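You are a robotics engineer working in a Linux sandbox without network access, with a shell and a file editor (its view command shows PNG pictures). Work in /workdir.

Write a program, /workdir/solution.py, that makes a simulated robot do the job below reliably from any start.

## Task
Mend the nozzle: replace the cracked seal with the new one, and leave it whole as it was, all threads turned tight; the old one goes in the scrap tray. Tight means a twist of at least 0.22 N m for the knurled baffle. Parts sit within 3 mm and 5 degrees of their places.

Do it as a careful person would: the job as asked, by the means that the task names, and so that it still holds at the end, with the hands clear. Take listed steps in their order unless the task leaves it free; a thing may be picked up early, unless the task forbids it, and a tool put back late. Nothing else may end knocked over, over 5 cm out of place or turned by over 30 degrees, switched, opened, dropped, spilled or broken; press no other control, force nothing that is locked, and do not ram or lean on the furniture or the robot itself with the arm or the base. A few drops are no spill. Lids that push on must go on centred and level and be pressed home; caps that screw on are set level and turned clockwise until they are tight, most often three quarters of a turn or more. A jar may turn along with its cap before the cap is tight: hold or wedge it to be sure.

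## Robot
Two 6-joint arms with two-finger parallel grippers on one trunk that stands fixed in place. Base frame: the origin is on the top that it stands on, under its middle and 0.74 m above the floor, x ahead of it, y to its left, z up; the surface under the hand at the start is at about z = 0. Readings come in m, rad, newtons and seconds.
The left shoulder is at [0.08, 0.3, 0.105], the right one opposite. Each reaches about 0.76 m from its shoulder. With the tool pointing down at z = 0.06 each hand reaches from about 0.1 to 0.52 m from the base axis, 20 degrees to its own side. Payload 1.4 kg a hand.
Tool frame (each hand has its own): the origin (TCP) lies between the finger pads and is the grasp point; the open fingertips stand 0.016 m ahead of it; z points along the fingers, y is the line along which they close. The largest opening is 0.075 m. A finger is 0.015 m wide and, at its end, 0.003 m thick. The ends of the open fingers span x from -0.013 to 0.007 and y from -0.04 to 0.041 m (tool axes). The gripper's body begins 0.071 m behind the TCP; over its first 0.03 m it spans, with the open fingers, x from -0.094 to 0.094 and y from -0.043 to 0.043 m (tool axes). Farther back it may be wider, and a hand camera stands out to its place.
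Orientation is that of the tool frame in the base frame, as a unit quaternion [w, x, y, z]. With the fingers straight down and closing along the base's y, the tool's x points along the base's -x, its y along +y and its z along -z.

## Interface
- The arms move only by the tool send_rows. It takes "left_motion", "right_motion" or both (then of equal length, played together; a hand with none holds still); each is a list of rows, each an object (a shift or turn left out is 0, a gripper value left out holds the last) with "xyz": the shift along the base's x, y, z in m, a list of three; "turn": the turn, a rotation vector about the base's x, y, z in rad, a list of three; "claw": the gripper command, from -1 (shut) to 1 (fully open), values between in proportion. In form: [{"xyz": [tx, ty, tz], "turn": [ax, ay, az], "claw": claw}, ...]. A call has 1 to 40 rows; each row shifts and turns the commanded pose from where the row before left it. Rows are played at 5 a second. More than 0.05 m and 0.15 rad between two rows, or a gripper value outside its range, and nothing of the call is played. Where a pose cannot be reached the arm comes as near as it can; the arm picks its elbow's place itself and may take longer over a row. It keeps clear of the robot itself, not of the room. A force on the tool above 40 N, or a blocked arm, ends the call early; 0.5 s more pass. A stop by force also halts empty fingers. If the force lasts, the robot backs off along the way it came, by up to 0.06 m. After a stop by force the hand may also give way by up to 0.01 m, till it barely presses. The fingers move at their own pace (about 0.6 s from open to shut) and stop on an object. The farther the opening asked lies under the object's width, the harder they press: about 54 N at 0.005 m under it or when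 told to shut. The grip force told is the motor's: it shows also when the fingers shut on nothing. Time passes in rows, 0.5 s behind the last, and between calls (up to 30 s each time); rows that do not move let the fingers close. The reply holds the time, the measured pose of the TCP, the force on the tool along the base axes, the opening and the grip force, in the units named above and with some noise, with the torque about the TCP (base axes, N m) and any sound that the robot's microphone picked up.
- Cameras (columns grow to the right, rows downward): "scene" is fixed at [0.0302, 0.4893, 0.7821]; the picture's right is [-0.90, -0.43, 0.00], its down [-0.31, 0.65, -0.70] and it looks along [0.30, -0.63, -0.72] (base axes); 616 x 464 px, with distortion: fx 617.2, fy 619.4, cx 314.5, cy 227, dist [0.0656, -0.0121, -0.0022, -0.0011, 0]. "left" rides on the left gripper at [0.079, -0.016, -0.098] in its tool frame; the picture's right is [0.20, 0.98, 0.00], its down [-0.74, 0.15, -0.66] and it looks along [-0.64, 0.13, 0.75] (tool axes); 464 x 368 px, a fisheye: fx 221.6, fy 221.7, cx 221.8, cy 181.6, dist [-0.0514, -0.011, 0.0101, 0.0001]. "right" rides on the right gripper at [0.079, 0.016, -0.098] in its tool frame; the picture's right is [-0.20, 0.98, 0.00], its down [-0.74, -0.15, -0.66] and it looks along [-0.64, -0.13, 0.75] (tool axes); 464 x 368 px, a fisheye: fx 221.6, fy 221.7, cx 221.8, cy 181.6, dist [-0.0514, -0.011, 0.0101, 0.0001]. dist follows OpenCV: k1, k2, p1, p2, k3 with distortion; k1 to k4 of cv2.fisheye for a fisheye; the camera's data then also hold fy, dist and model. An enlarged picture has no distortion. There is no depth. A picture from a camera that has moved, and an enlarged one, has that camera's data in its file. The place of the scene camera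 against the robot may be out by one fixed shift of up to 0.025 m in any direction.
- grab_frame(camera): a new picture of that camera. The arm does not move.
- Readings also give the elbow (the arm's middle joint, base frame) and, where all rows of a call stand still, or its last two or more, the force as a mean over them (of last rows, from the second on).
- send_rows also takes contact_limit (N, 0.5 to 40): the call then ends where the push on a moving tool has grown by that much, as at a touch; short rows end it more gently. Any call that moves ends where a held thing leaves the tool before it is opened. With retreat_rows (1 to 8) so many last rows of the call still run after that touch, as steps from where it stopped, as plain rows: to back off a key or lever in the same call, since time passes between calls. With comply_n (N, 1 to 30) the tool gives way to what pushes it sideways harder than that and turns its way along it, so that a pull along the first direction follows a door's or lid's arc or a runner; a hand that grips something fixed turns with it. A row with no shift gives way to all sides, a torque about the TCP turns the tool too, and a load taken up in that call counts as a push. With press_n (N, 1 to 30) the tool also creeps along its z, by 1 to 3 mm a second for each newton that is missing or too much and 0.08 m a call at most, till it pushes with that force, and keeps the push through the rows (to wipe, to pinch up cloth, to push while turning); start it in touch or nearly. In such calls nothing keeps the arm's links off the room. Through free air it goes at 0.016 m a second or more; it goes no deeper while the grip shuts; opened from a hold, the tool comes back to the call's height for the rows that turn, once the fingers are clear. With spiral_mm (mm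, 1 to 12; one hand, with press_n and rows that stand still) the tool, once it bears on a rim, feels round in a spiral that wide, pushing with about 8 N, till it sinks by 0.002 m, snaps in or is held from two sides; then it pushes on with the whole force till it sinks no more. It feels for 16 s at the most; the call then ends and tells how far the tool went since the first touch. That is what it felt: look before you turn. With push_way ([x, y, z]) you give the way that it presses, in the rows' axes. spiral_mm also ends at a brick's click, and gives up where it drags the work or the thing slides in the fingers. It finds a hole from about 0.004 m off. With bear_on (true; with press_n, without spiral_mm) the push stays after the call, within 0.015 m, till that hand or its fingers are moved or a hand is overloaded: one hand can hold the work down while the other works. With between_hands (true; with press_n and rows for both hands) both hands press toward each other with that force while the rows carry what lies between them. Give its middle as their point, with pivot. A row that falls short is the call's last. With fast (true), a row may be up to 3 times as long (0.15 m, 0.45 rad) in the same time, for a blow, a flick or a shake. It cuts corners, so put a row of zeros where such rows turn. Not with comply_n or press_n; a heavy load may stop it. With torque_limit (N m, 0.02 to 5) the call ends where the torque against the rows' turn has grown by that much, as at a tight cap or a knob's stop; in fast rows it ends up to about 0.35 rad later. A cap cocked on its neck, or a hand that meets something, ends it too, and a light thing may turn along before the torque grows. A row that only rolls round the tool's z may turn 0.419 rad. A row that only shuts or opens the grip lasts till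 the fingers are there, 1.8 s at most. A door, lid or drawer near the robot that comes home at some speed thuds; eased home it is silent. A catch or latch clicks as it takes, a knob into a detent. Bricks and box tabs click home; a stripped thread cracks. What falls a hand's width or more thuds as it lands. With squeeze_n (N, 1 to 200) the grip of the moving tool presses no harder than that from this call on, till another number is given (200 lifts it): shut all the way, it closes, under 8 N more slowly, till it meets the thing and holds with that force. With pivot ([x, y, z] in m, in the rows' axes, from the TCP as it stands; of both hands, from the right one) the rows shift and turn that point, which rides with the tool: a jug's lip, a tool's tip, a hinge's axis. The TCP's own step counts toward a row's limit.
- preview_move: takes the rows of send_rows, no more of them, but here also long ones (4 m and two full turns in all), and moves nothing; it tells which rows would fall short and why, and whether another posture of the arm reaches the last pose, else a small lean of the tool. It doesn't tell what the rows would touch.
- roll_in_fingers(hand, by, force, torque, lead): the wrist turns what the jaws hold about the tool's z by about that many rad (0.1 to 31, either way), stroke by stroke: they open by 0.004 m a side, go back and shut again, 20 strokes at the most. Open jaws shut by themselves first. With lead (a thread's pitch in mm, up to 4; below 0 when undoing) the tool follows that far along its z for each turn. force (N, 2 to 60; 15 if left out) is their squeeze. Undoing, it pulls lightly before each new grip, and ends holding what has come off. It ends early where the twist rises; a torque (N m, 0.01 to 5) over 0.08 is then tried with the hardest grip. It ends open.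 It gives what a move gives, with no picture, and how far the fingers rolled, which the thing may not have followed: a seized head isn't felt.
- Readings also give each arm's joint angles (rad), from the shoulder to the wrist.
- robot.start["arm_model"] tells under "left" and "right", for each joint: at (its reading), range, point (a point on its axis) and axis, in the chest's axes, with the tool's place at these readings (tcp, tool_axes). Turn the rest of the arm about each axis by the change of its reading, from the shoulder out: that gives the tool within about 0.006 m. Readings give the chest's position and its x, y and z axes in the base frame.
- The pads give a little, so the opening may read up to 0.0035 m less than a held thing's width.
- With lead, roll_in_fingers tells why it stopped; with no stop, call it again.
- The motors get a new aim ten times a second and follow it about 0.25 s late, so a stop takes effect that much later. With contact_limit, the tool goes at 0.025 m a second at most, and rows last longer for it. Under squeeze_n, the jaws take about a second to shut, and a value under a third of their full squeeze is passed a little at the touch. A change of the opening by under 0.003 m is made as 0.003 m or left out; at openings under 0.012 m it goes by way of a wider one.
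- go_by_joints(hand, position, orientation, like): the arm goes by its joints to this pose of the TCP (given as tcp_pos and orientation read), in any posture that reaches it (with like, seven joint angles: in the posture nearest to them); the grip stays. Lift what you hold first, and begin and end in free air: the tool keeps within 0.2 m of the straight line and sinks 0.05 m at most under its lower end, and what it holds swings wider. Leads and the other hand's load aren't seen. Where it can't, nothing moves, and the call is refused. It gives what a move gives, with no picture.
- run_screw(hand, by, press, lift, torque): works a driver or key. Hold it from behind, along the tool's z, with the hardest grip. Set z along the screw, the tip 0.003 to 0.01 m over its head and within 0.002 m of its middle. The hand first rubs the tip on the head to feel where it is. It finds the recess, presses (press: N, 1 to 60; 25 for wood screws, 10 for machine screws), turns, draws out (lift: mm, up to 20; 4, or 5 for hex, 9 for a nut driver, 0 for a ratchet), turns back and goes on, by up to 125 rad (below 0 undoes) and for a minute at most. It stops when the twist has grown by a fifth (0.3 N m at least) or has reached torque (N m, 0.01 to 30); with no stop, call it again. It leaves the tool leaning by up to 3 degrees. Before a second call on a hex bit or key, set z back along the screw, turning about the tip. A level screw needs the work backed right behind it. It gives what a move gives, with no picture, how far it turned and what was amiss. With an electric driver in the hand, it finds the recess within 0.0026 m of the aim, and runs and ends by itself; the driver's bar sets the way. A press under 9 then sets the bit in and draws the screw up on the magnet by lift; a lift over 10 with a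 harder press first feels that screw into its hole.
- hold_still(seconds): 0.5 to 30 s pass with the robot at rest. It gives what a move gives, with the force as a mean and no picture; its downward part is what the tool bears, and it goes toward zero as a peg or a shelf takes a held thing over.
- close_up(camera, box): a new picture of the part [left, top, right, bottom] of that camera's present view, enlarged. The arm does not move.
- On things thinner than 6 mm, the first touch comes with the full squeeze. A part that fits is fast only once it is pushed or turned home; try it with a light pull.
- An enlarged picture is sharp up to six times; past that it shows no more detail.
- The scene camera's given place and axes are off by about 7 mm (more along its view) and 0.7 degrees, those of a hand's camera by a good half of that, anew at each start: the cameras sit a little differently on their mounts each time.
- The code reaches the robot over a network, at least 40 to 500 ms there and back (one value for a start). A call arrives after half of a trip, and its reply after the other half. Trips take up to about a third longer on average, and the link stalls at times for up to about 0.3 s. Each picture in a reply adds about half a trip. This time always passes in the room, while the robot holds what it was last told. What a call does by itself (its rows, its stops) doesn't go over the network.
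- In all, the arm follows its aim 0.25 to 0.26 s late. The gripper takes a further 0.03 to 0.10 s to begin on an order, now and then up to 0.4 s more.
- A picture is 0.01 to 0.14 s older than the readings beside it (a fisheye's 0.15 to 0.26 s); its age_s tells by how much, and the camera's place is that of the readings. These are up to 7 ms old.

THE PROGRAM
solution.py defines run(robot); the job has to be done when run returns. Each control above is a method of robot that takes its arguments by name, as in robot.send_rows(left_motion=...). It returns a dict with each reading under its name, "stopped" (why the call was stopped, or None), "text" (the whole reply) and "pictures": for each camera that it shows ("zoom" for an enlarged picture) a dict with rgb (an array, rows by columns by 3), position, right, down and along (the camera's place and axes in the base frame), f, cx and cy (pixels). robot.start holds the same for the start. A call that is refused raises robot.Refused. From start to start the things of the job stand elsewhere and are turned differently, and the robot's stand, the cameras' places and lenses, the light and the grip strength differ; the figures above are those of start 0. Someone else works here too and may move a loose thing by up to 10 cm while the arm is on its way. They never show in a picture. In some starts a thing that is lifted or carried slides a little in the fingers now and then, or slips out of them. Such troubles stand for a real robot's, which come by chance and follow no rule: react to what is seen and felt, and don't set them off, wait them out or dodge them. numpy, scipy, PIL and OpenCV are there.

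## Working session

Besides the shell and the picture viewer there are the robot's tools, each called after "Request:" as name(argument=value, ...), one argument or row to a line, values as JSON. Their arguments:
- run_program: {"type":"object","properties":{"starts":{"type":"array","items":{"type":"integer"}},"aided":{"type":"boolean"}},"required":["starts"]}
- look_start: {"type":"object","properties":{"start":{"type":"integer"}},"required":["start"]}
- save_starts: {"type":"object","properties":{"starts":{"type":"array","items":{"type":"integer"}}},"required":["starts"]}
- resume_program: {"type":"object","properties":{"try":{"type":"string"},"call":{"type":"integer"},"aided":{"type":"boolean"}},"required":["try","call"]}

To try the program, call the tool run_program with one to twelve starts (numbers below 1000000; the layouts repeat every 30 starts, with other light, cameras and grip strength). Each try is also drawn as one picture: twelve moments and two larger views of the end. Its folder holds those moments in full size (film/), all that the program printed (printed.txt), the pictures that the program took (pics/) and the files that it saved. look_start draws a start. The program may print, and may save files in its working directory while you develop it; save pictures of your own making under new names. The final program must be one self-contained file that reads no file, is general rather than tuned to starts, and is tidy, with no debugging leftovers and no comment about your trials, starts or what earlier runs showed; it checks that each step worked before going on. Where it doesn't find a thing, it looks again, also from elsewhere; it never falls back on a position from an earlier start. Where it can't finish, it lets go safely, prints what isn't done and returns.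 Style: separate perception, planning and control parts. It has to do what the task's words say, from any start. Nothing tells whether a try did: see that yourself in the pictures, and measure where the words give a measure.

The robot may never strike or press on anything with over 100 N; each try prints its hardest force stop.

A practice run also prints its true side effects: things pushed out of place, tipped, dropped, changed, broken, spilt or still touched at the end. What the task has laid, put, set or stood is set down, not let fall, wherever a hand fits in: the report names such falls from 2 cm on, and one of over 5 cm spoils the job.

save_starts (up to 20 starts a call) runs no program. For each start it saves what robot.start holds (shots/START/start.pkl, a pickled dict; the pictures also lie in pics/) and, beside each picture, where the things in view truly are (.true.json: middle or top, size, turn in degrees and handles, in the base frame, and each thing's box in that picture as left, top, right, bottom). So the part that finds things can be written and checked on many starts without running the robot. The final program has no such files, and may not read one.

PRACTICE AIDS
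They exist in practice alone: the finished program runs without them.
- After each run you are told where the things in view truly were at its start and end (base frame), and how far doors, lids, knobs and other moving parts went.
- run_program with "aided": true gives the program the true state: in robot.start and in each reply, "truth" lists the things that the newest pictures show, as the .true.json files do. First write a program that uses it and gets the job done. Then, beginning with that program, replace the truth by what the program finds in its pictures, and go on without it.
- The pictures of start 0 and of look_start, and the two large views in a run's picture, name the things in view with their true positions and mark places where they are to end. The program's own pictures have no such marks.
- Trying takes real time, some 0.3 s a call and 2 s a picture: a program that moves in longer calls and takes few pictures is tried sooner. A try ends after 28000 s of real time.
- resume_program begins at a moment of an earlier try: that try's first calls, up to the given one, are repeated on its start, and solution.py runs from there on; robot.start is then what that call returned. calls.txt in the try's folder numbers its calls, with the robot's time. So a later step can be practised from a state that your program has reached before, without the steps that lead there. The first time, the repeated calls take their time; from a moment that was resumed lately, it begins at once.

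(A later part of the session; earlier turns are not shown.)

View /workdir/tmp/a.png

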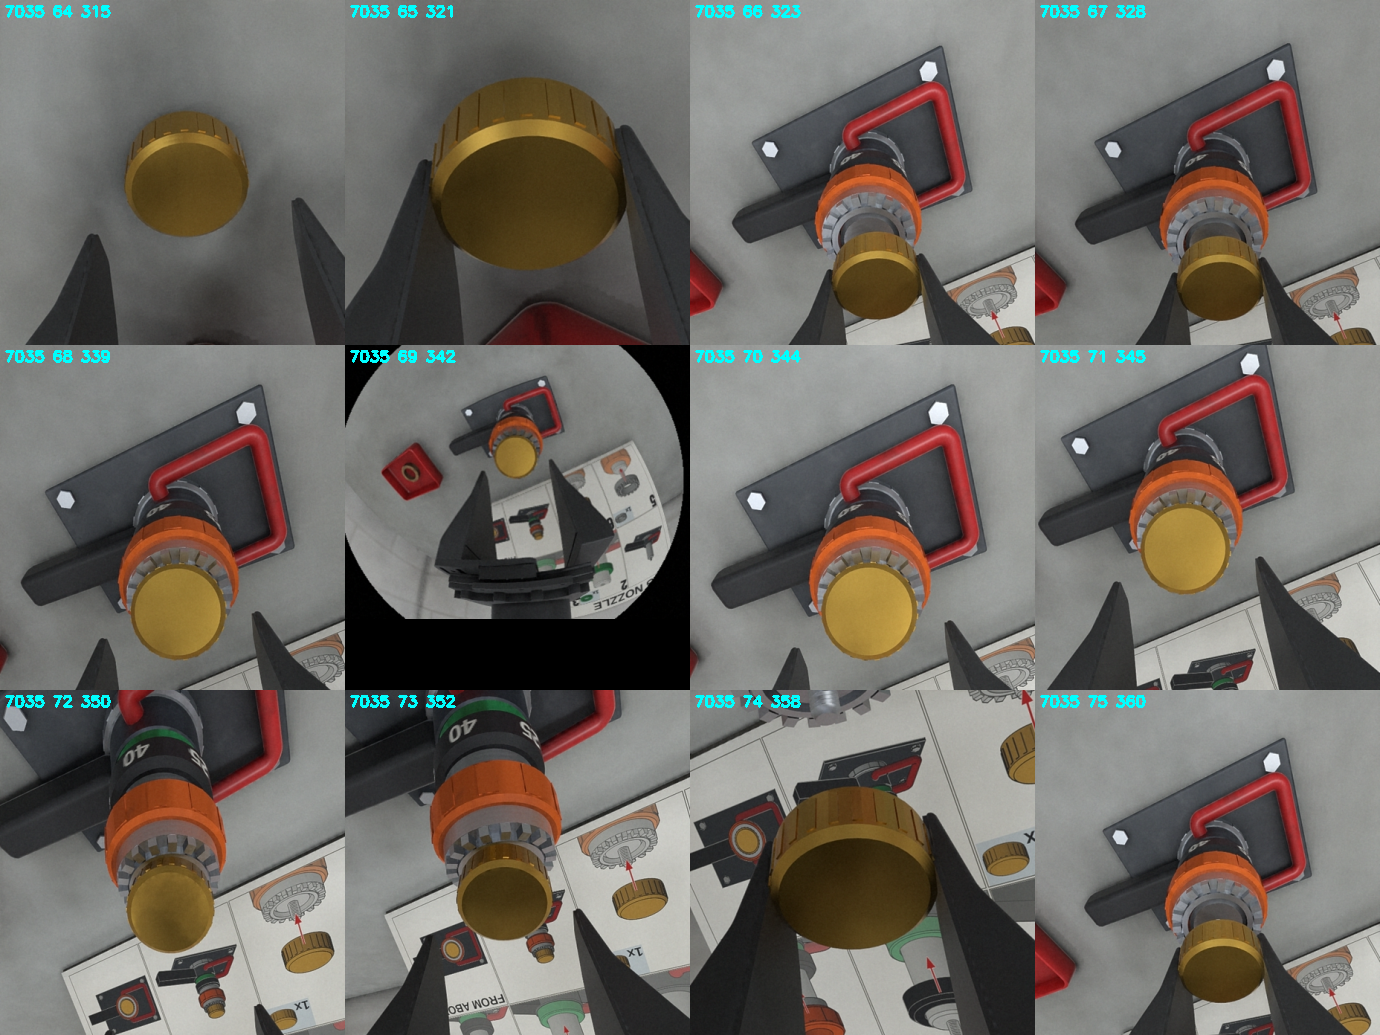

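Request:
run_program(
  starts=[7032,7033,7034,7036,7037,7038,7039,7040,7043,7046,7047,7048],
)

```text
start 7032: the program ran to its end; ended at 742 s after 371 calls; force stops 0; side effects: none; picture: runs/068_start7032/film.png
truly, at the start (base frame, m): new seal middle [0.202, 0.129, 0.006], turned -68.0 degrees; flow ring middle [0.28, -0.065, 0.054], turned -90.0 degrees; pattern sleeve middle [0.28, -0.065, 0.078], turned -90.0 degrees; toothed ring middle [0.28, -0.065, 0.1], turned -90.0 degrees; knurled baffle middle [0.28, -0.065, 0.114], turned -90.0 degrees; cracked seal middle [0.28, -0.065, 0.042], turned -90.0 degrees; scrap tray top [0.285, -0.305, 0.004], turned -90.0 degrees; scrap tray middle [0.285, -0.305, 0.015], turned -90.0 degrees; leaflet middle [0.588, -0.103, 0.133], turned -97.0 degrees
truly, at the end (base frame, m): new seal middle [0.279, -0.065, 0.041], turned -17.0 degrees; flow ring middle [0.28, -0.065, 0.054], turned -88.0 degrees; pattern sleeve middle [0.28, -0.066, 0.078], turned -88.0 degrees; toothed ring middle [0.279, -0.066, 0.1], turned -87.0 degrees; knurled baffle middle [0.28, -0.065, 0.114], turned -152.0 degrees; cracked seal middle [0.283, -0.307, 0.01], turned -135.0 degrees; scrap tray top [0.285, -0.305, 0.004], turned -90.0 degrees; scrap tray middle [0.285, -0.305, 0.015], turned -90.0 degrees; leaflet middle [0.588, -0.103, 0.133], turned -97.0 degrees; gauge rest middle [0.325, 0.8, 0.01], turned -90.0 degrees
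Trying to put on the new seal: the new seal is no longer where it was.
The nozzle is mended.

start 7033: the program ran to its end; ended at 726 s after 355 calls; force stops 0; side effects: none; picture: runs/068_start7033/film.png
truly, at the start (base frame, m): new seal middle [0.231, 0.076, 0.006], turned 169.0 degrees; flow ring middle [0.23, -0.065, 0.054], turned -90.0 degrees; pattern sleeve middle [0.23, -0.065, 0.078], turned -90.0 degrees; toothed ring middle [0.23, -0.065, 0.1], turned -90.0 degrees; knurled baffle middle [0.23, -0.065, 0.114], turned -90.0 degrees; scrap tray top [0.235, -0.305, 0.004], turned -90.0 degrees; scrap tray middle [0.235, -0.305, 0.015], turned -90.0 degrees; leaflet middle [0.528, 0.061, 0.133], turned -102.0 degrees
truly, at the end (base frame, m): new seal middle [0.23, -0.065, 0.041], turned -137.0 degrees; flow ring middle [0.229, -0.066, 0.054], turned -90.0 degrees; pattern sleeve middle [0.23, -0.065, 0.078], turned -86.0 degrees; toothed ring middle [0.231, -0.064, 0.1], turned -88.0 degrees; knurled baffle middle [0.23, -0.065, 0.114], turned -175.0 degrees; cracked seal middle [0.234, -0.313, 0.01], turned -143.0 degrees; scrap tray top [0.235, -0.31, 0.004], turned -90.0 degrees; scrap tray middle [0.235, -0.31, 0.015], turned -90.0 degrees
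The nozzle is mended.

start 7034: the program ran to its end; ended at 662 s after 365 calls; force stops 0; side effects: none; picture: runs/068_start7034/film.png
truly, at the start (base frame, m): new seal middle [0.368, -0.246, 0.006], turned -36.0 degrees; flow ring middle [0.315, -0.131, 0.054], turned -45.0 degrees; pattern sleeve middle [0.315, -0.131, 0.078], turned -45.0 degrees; toothed ring middle [0.315, -0.131, 0.1], turned -45.0 degrees; knurled baffle middle [0.315, -0.131, 0.114], turned -45.0 degrees; cracked seal middle [0.315, -0.131, 0.042], turned -45.0 degrees; scrap tray top [0.488, -0.297, 0.004], turned -45.0 degrees; scrap tray middle [0.488, -0.297, 0.015], turned -45.0 degrees; leaflet middle [0.507, 0.064, 0.133], turned -65.0 degrees
truly, at the end (base frame, m): new seal middle [0.315, -0.131, 0.041], turned -2.0 degrees; flow ring middle [0.315, -0.13, 0.054], turned -44.0 degrees; pattern sleeve middle [0.314, -0.13, 0.078], turned -44.0 degrees; toothed ring middle [0.315, -0.13, 0.1], turned -43.0 degrees; knurled baffle middle [0.315, -0.131, 0.114], turned -104.0 degrees; cracked seal middle [0.486, -0.299, 0.01], turned -47.0 degrees; scrap tray top [0.488, -0.297, 0.004], turned -45.0 degrees; scrap tray middle [0.488, -0.297, 0.015], turned -45.0 degrees; leaflet middle [0.507, 0.064, 0.133], turned -65.0 degrees
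Trying to put on the new seal: the new seal is no longer where it was.
The nozzle is mended.

start 7036: the program ran to its end; ended at 587 s after 338 calls; force stops 0; side effects: none; picture: runs/068_start7036/film.png
truly, at the start (base frame, m): new seal middle [0.194, 0.097, 0.006], turned 165.0 degrees; flow ring middle [0.23, -0.065, 0.054], turned -90.0 degrees; pattern sleeve middle [0.23, -0.065, 0.078], turned -90.0 degrees; toothed ring middle [0.23, -0.065, 0.1], turned -90.0 degrees; knurled baffle middle [0.23, -0.065, 0.114], turned -90.0 degrees; cracked seal middle [0.23, -0.065, 0.042], turned -90.0 degrees; scrap tray top [0.235, -0.305, 0.004], turned -90.0 degrees; scrap tray middle [0.235, -0.305, 0.015], turned -90.0 degrees; leaflet middle [0.512, -0.126, 0.133], turned -104.0 degrees
truly, at the end (base frame, m): new seal middle [0.23, -0.066, 0.041], turned -141.0 degrees; flow ring middle [0.231, -0.065, 0.054], turned -90.0 degrees; pattern sleeve middle [0.231, -0.064, 0.078], turned -89.0 degrees; toothed ring middle [0.231, -0.065, 0.1], turned -89.0 degrees; knurled baffle middle [0.23, -0.065, 0.114], turned 176.0 degrees; cracked seal middle [0.233, -0.31, 0.01], turned -144.0 degrees; scrap tray top [0.235, -0.308, 0.004], turned -90.0 degrees; scrap tray middle [0.235, -0.308, 0.015], turned -90.0 degrees; leaflet middle [0.512, -0.126, 0.133], turned -104.0 degrees
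The nozzle is mended.

start 7037: the program ran to its end; ended at 790 s after 440 calls; force stops 0; side effects: none; picture: runs/068_start7037/film.png
truly, at the start (base frame, m): new seal middle [0.154, 0.039, 0.006], turned -137.0 degrees; flow ring middle [0.315, -0.131, 0.054], turned -45.0 degrees; pattern sleeve middle [0.315, -0.131, 0.078], turned -45.0 degrees; toothed ring middle [0.315, -0.131, 0.1], turned -45.0 degrees; knurled baffle middle [0.315, -0.131, 0.114], turned -45.0 degrees; cracked seal middle [0.315, -0.131, 0.042], turned -45.0 degrees; scrap tray top [0.488, -0.297, 0.004], turned -45.0 degrees; scrap tray middle [0.488, -0.297, 0.015], turned -45.0 degrees; leaflet middle [0.496, 0.034, 0.133], turned -46.0 degrees
truly, at the end (base frame, m): new seal middle [0.315, -0.131, 0.041], turned -103.0 degrees; flow ring middle [0.314, -0.131, 0.054], turned 18.0 degrees; pattern sleeve middle [0.315, -0.131, 0.078], turned -39.0 degrees; toothed ring middle [0.314, -0.132, 0.1], turned -43.0 degrees; knurled baffle middle [0.315, -0.131, 0.114], turned -123.0 degrees; cracked seal middle [0.486, -0.297, 0.01], turned -47.0 degrees; scrap tray top [0.488, -0.297, 0.004], turned -45.0 degrees; scrap tray middle [0.488, -0.297, 0.015], turned -45.0 degrees; leaflet middle [0.496, 0.034, 0.133], turned -46.0 degrees
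Trying to take off the flow ring: the flow ring is not between the fingers.
Trying to put on the pattern sleeve: the pattern sleeve is not between the fingers.
The nozzle is mended.

start 7038: the program ran to its end; ended at 631 s after 359 calls; force stops 0; side effects: none; picture: runs/068_start7038/film.png
truly, at the start (base frame, m): new seal middle [0.169, -0.072, 0.006], turned 105.0 degrees; flow ring middle [0.315, -0.131, 0.054], turned -45.0 degrees; pattern sleeve middle [0.315, -0.131, 0.078], turned -45.0 degrees; toothed ring middle [0.315, -0.131, 0.1], turned -45.0 degrees; knurled baffle middle [0.315, -0.131, 0.114], turned -45.0 degrees; cracked seal middle [0.315, -0.131, 0.042], turned -45.0 degrees; scrap tray top [0.488, -0.297, 0.004], turned -45.0 degrees; scrap tray middle [0.488, -0.297, 0.015], turned -45.0 degrees; leaflet middle [0.511, 0.125, 0.133], turned -46.0 degrees
truly, at the end (base frame, m): new seal middle [0.314, -0.131, 0.041], turned 138.0 degrees; flow ring middle [0.314, -0.131, 0.054], turned -44.0 degrees; pattern sleeve middle [0.314, -0.131, 0.078], turned -44.0 degrees; toothed ring middle [0.315, -0.13, 0.1], turned -43.0 degrees; knurled baffle middle [0.315, -0.131, 0.114], turned -104.0 degrees; cracked seal middle [0.49, -0.3, 0.01], turned -47.0 degrees; scrap tray top [0.49, -0.301, 0.004], turned -45.0 degrees; scrap tray middle [0.49, -0.301, 0.015], turned -45.0 degrees
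The nozzle is mended.

start 7039: the program ran to its end; ended at 693 s after 337 calls; force stops 0; side effects: none; picture: runs/068_start7039/film.png
truly, at the start (base frame, m): new seal middle [0.379, -0.094, 0.006], turned 168.0 degrees; flow ring middle [0.23, -0.115, 0.054], turned -90.0 degrees; pattern sleeve middle [0.23, -0.115, 0.078], turned -90.0 degrees; toothed ring middle [0.23, -0.115, 0.1], turned -90.0 degrees; knurled baffle middle [0.23, -0.115, 0.114], turned -90.0 degrees; scrap tray top [0.235, -0.355, 0.004], turned -90.0 degrees; scrap tray middle [0.235, -0.355, 0.015], turned -90.0 degrees; leaflet middle [0.552, -0.046, 0.133], turned -86.0 degrees
truly, at the end (base frame, m): new seal middle [0.23, -0.114, 0.041], turned -145.0 degrees; flow ring middle [0.23, -0.115, 0.054], turned -88.0 degrees; pattern sleeve middle [0.229, -0.115, 0.078], turned -87.0 degrees; toothed ring middle [0.23, -0.115, 0.1], turned -87.0 degrees; knurled baffle middle [0.23, -0.115, 0.114], turned -164.0 degrees; cracked seal middle [0.235, -0.354, 0.01], turned -136.0 degrees; scrap tray top [0.235, -0.355, 0.004], turned -90.0 degrees; scrap tray middle [0.235, -0.355, 0.015], turned -90.0 degrees; leaflet middle [0.552, -0.046, 0.133], turned -86.0 degrees
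The nozzle is mended.

start 7040: the program ran to its end; ended at 632 s after 361 calls; force stops 0; side effects: none; picture: runs/068_start7040/film.png
truly, at the start (base frame, m): new seal middle [0.229, 0.067, 0.006], turned -37.0 degrees; flow ring middle [0.28, -0.115, 0.054], turned -90.0 degrees; pattern sleeve middle [0.28, -0.115, 0.078], turned -90.0 degrees; toothed ring middle [0.28, -0.115, 0.1], turned -90.0 degrees; knurled baffle middle [0.28, -0.115, 0.114], turned -90.0 degrees; cracked seal middle [0.28, -0.115, 0.042], turned -90.0 degrees; scrap tray top [0.285, -0.355, 0.004], turned -90.0 degrees; scrap tray middle [0.285, -0.355, 0.015], turned -90.0 degrees; leaflet middle [0.588, -0.096, 0.133], turned -86.0 degrees
truly, at the end (base frame, m): new seal middle [0.279, -0.115, 0.041], turned 2.0 degrees; flow ring middle [0.28, -0.116, 0.054], turned -92.0 degrees; pattern sleeve middle [0.279, -0.116, 0.078], turned -90.0 degrees; toothed ring middle [0.279, -0.116, 0.1], turned -94.0 degrees; knurled baffle middle [0.28, -0.115, 0.114], turned -177.0 degrees; cracked seal middle [0.284, -0.363, 0.01], turned -131.0 degrees; scrap tray top [0.284, -0.361, 0.004], turned -90.0 degrees; scrap tray middle [0.284, -0.361, 0.015], turned -90.0 degrees; gauge rest middle [0.325, 0.75, 0.01], turned -90.0 degrees; leaflet middle [0.588, -0.096, 0.133], turned -86.0 degrees
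The nozzle is mended.

start 7043: the program ran to its end; ended at 686 s after 362 calls; force stops 0; side effects: none; picture: runs/068_start7043/film.png
truly, at the start (base frame, m): new seal middle [0.207, 0.0, 0.006], turned 138.0 degrees; flow ring middle [0.23, -0.115, 0.054], turned -90.0 degrees; pattern sleeve middle [0.23, -0.115, 0.078], turned -90.0 degrees; toothed ring middle [0.23, -0.115, 0.1], turned -90.0 degrees; knurled baffle middle [0.23, -0.115, 0.114], turned -90.0 degrees; scrap tray top [0.235, -0.355, 0.004], turned -90.0 degrees; scrap tray middle [0.235, -0.355, 0.015], turned -90.0 degrees; leaflet middle [0.522, -0.079, 0.133], turned -94.0 degrees
truly, at the end (base frame, m): new seal middle [0.231, -0.115, 0.041], turned -178.0 degrees; flow ring middle [0.231, -0.115, 0.054], turned -88.0 degrees; pattern sleeve middle [0.23, -0.116, 0.078], turned -90.0 degrees; toothed ring middle [0.231, -0.115, 0.1], turned -87.0 degrees; knurled baffle middle [0.23, -0.115, 0.114], turned -140.0 degrees; cracked seal middle [0.232, -0.363, 0.01], turned -135.0 degrees; scrap tray top [0.234, -0.362, 0.004], turned -90.0 degrees; scrap tray middle [0.234, -0.362, 0.015], turned -90.0 degrees; leaflet middle [0.522, -0.079, 0.133], turned -94.0 degrees
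The nozzle is mended.

start 7046: the program ran to its end; ended at 675 s after 378 calls; force stops 0; side effects: none; picture: runs/068_start7046/film.png
truly, at the start (base frame, m): new seal middle [0.34, 0.04, 0.006], turned 38.0 degrees; flow ring middle [0.23, -0.115, 0.054], turned -90.0 degrees; pattern sleeve middle [0.23, -0.115, 0.078], turned -90.0 degrees; toothed ring middle [0.23, -0.115, 0.1], turned -90.0 degrees; knurled baffle middle [0.23, -0.115, 0.114], turned -90.0 degrees; cracked seal middle [0.23, -0.115, 0.042], turned -90.0 degrees; scrap tray top [0.235, -0.355, 0.004], turned -90.0 degrees; scrap tray middle [0.235, -0.355, 0.015], turned -90.0 degrees; leaflet middle [0.558, -0.031, 0.133], turned -89.0 degrees
truly, at the end (base frame, m): new seal middle [0.23, -0.115, 0.041], turned 86.0 degrees; flow ring middle [0.23, -0.116, 0.054], turned -89.0 degrees; pattern sleeve middle [0.229, -0.115, 0.078], turned -90.0 degrees; toothed ring middle [0.23, -0.115, 0.1], turned -25.0 degrees; knurled baffle middle [0.23, -0.115, 0.114], turned -166.0 degrees; cracked seal middle [0.232, -0.358, 0.01], turned -135.0 degrees; scrap tray top [0.235, -0.359, 0.004], turned -90.0 degrees; scrap tray middle [0.235, -0.359, 0.015], turned -90.0 degrees; leaflet middle [0.558, -0.031, 0.133], turned -89.0 degrees
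Trying to take off the toothed ring: the toothed ring is not between the fingers.
Trying to put on the new seal: the new seal is no longer where it was.
The nozzle is mended.

start 7047: the program ran to its end; ended at 627 s after 344 calls; force stops 0; side effects: none; picture: runs/068_start7047/film.png
truly, at the start (base frame, m): new seal middle [0.243, 0.051, 0.006], turned 12.0 degrees; flow ring middle [0.28, -0.165, 0.054], turned -90.0 degrees; pattern sleeve middle [0.28, -0.165, 0.078], turned -90.0 degrees; toothed ring middle [0.28, -0.165, 0.1], turned -90.0 degrees; knurled baffle middle [0.28, -0.165, 0.114], turned -90.0 degrees; cracked seal middle [0.28, -0.165, 0.042], turned -90.0 degrees; scrap tray top [0.285, -0.405, 0.004], turned -90.0 degrees; scrap tray middle [0.285, -0.405, 0.015], turned -90.0 degrees; leaflet middle [0.529, -0.086, 0.133], turned -106.0 degrees; gauge rest middle [0.325, 0.7, 0.01], turned -90.0 degrees
truly, at the end (base frame, m): new seal middle [0.28, -0.165, 0.041], turned 44.0 degrees; flow ring middle [0.28, -0.165, 0.054], turned -90.0 degrees; pattern sleeve middle [0.281, -0.165, 0.078], turned -90.0 degrees; toothed ring middle [0.28, -0.165, 0.1], turned -91.0 degrees; knurled baffle middle [0.28, -0.165, 0.114], turned -156.0 degrees; cracked seal middle [0.282, -0.413, 0.01], turned -122.0 degrees; scrap tray top [0.284, -0.412, 0.004], turned -90.0 degrees; scrap tray middle [0.284, -0.412, 0.015], turned -90.0 degrees; gauge rest middle [0.325, 0.7, 0.01], turned -90.0 degrees; leaflet middle [0.529, -0.086, 0.133], turned -106.0 degrees
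The nozzle is mended.

start 7048: the program ran to its end; ended at 639 s after 362 calls; force stops 0; side effects: none; picture: runs/068_start7048/film.png
truly, at the start (base frame, m): new seal middle [0.148, -0.171, 0.006], turned 47.0 degrees; flow ring middle [0.23, -0.115, 0.054], turned -90.0 degrees; pattern sleeve middle [0.23, -0.115, 0.078], turned -90.0 degrees; toothed ring middle [0.23, -0.115, 0.1], turned -90.0 degrees; knurled baffle middle [0.23, -0.115, 0.114], turned -90.0 degrees; cracked seal middle [0.23, -0.115, 0.042], turned -90.0 degrees; scrap tray top [0.235, -0.355, 0.004], turned -90.0 degrees; leaflet middle [0.437, -0.238, 0.133], turned -81.0 degrees; scrap tray middle [0.235, -0.355, 0.015], turned -90.0 degrees
truly, at the end (base frame, m): new seal middle [0.23, -0.116, 0.041], turned 100.0 degrees; flow ring middle [0.23, -0.116, 0.054], turned -87.0 degrees; pattern sleeve middle [0.23, -0.115, 0.078], turned -87.0 degrees; toothed ring middle [0.231, -0.116, 0.1], turned 0.0 degrees; knurled baffle middle [0.23, -0.115, 0.114], turned -158.0 degrees; cracked seal middle [0.232, -0.355, 0.01], turned -136.0 degrees; scrap tray top [0.235, -0.355, 0.004], turned -90.0 degrees; scrap tray middle [0.235, -0.355, 0.015], turned -90.0 degrees; leaflet middle [0.437, -0.238, 0.133], turned -81.0 degrees
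Trying to put on the toothed ring: the toothed ring is no longer where it was.
The nozzle is mended.
```

```bash
cd /workdir && cmp solution.py bak/solution_v12.py && cmp solution.py runs/068_start7048/solution.py && echo same-as-tested; grep -nE "truth|pickle|[^._a-z]open\(|imread|imwrite|trial|debug|TODO" solution.py; grep -nE "^(import|from) " solution.py; head -20 solution.py; wc -l solution.py; cat runs/06[78]_*/printed.txt | sed 's/.*: //' | sort | uniq -c
```

```text
same-as-tested
1249:    def open(self, width):
2:import contextlib
3:import heapq
4:import itertools
6:import cv2
7:import numpy as np
8:from scipy.spatial import ConvexHull
9:from scipy.spatial.transform import Rotation
"""Replace the cracked seal of a fog nozzle with the new one and put the nozzle together again."""
import contextlib
import heapq
import itertools

import cv2
import numpy as np
from scipy.spatial import ConvexHull
from scipy.spatial.transform import Rotation

# ======================================================================================
# Geometry: poses are 4 x 4 matrices, lengths are in metres and angles in radians
# ======================================================================================

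MM = 0.001
DEG = np.pi / 180
X, Y, Z = np.eye(3)


def unit(v):
1858 solution.py
     24 The nozzle is mended.
      1 the fingers did not get hold of the pattern sleeve.
      2 the flow ring is no longer where it was.
      3 the flow ring is not between the fingers.
      1 the knurled baffle is not on the stem.
      3 the new seal is no longer where it was.
      2 the pattern sleeve is not between the fingers.
      1 the pattern sleeve sits askew in the fingers.
      1 the toothed ring is no longer where it was.
      2 the toothed ring is not between the fingers.
```

View /workdir/runs/068_start7037/film.png

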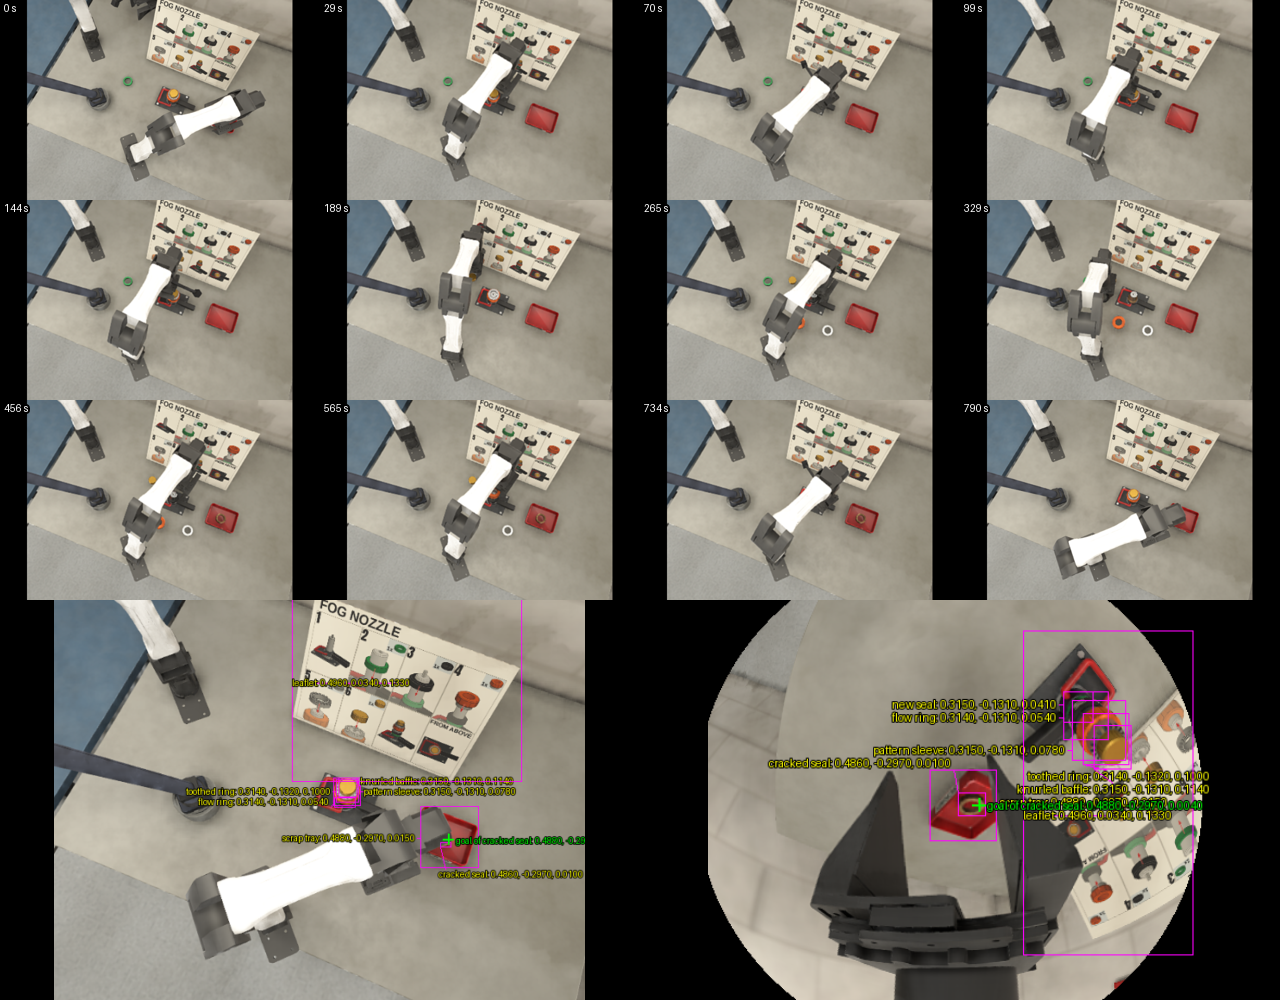

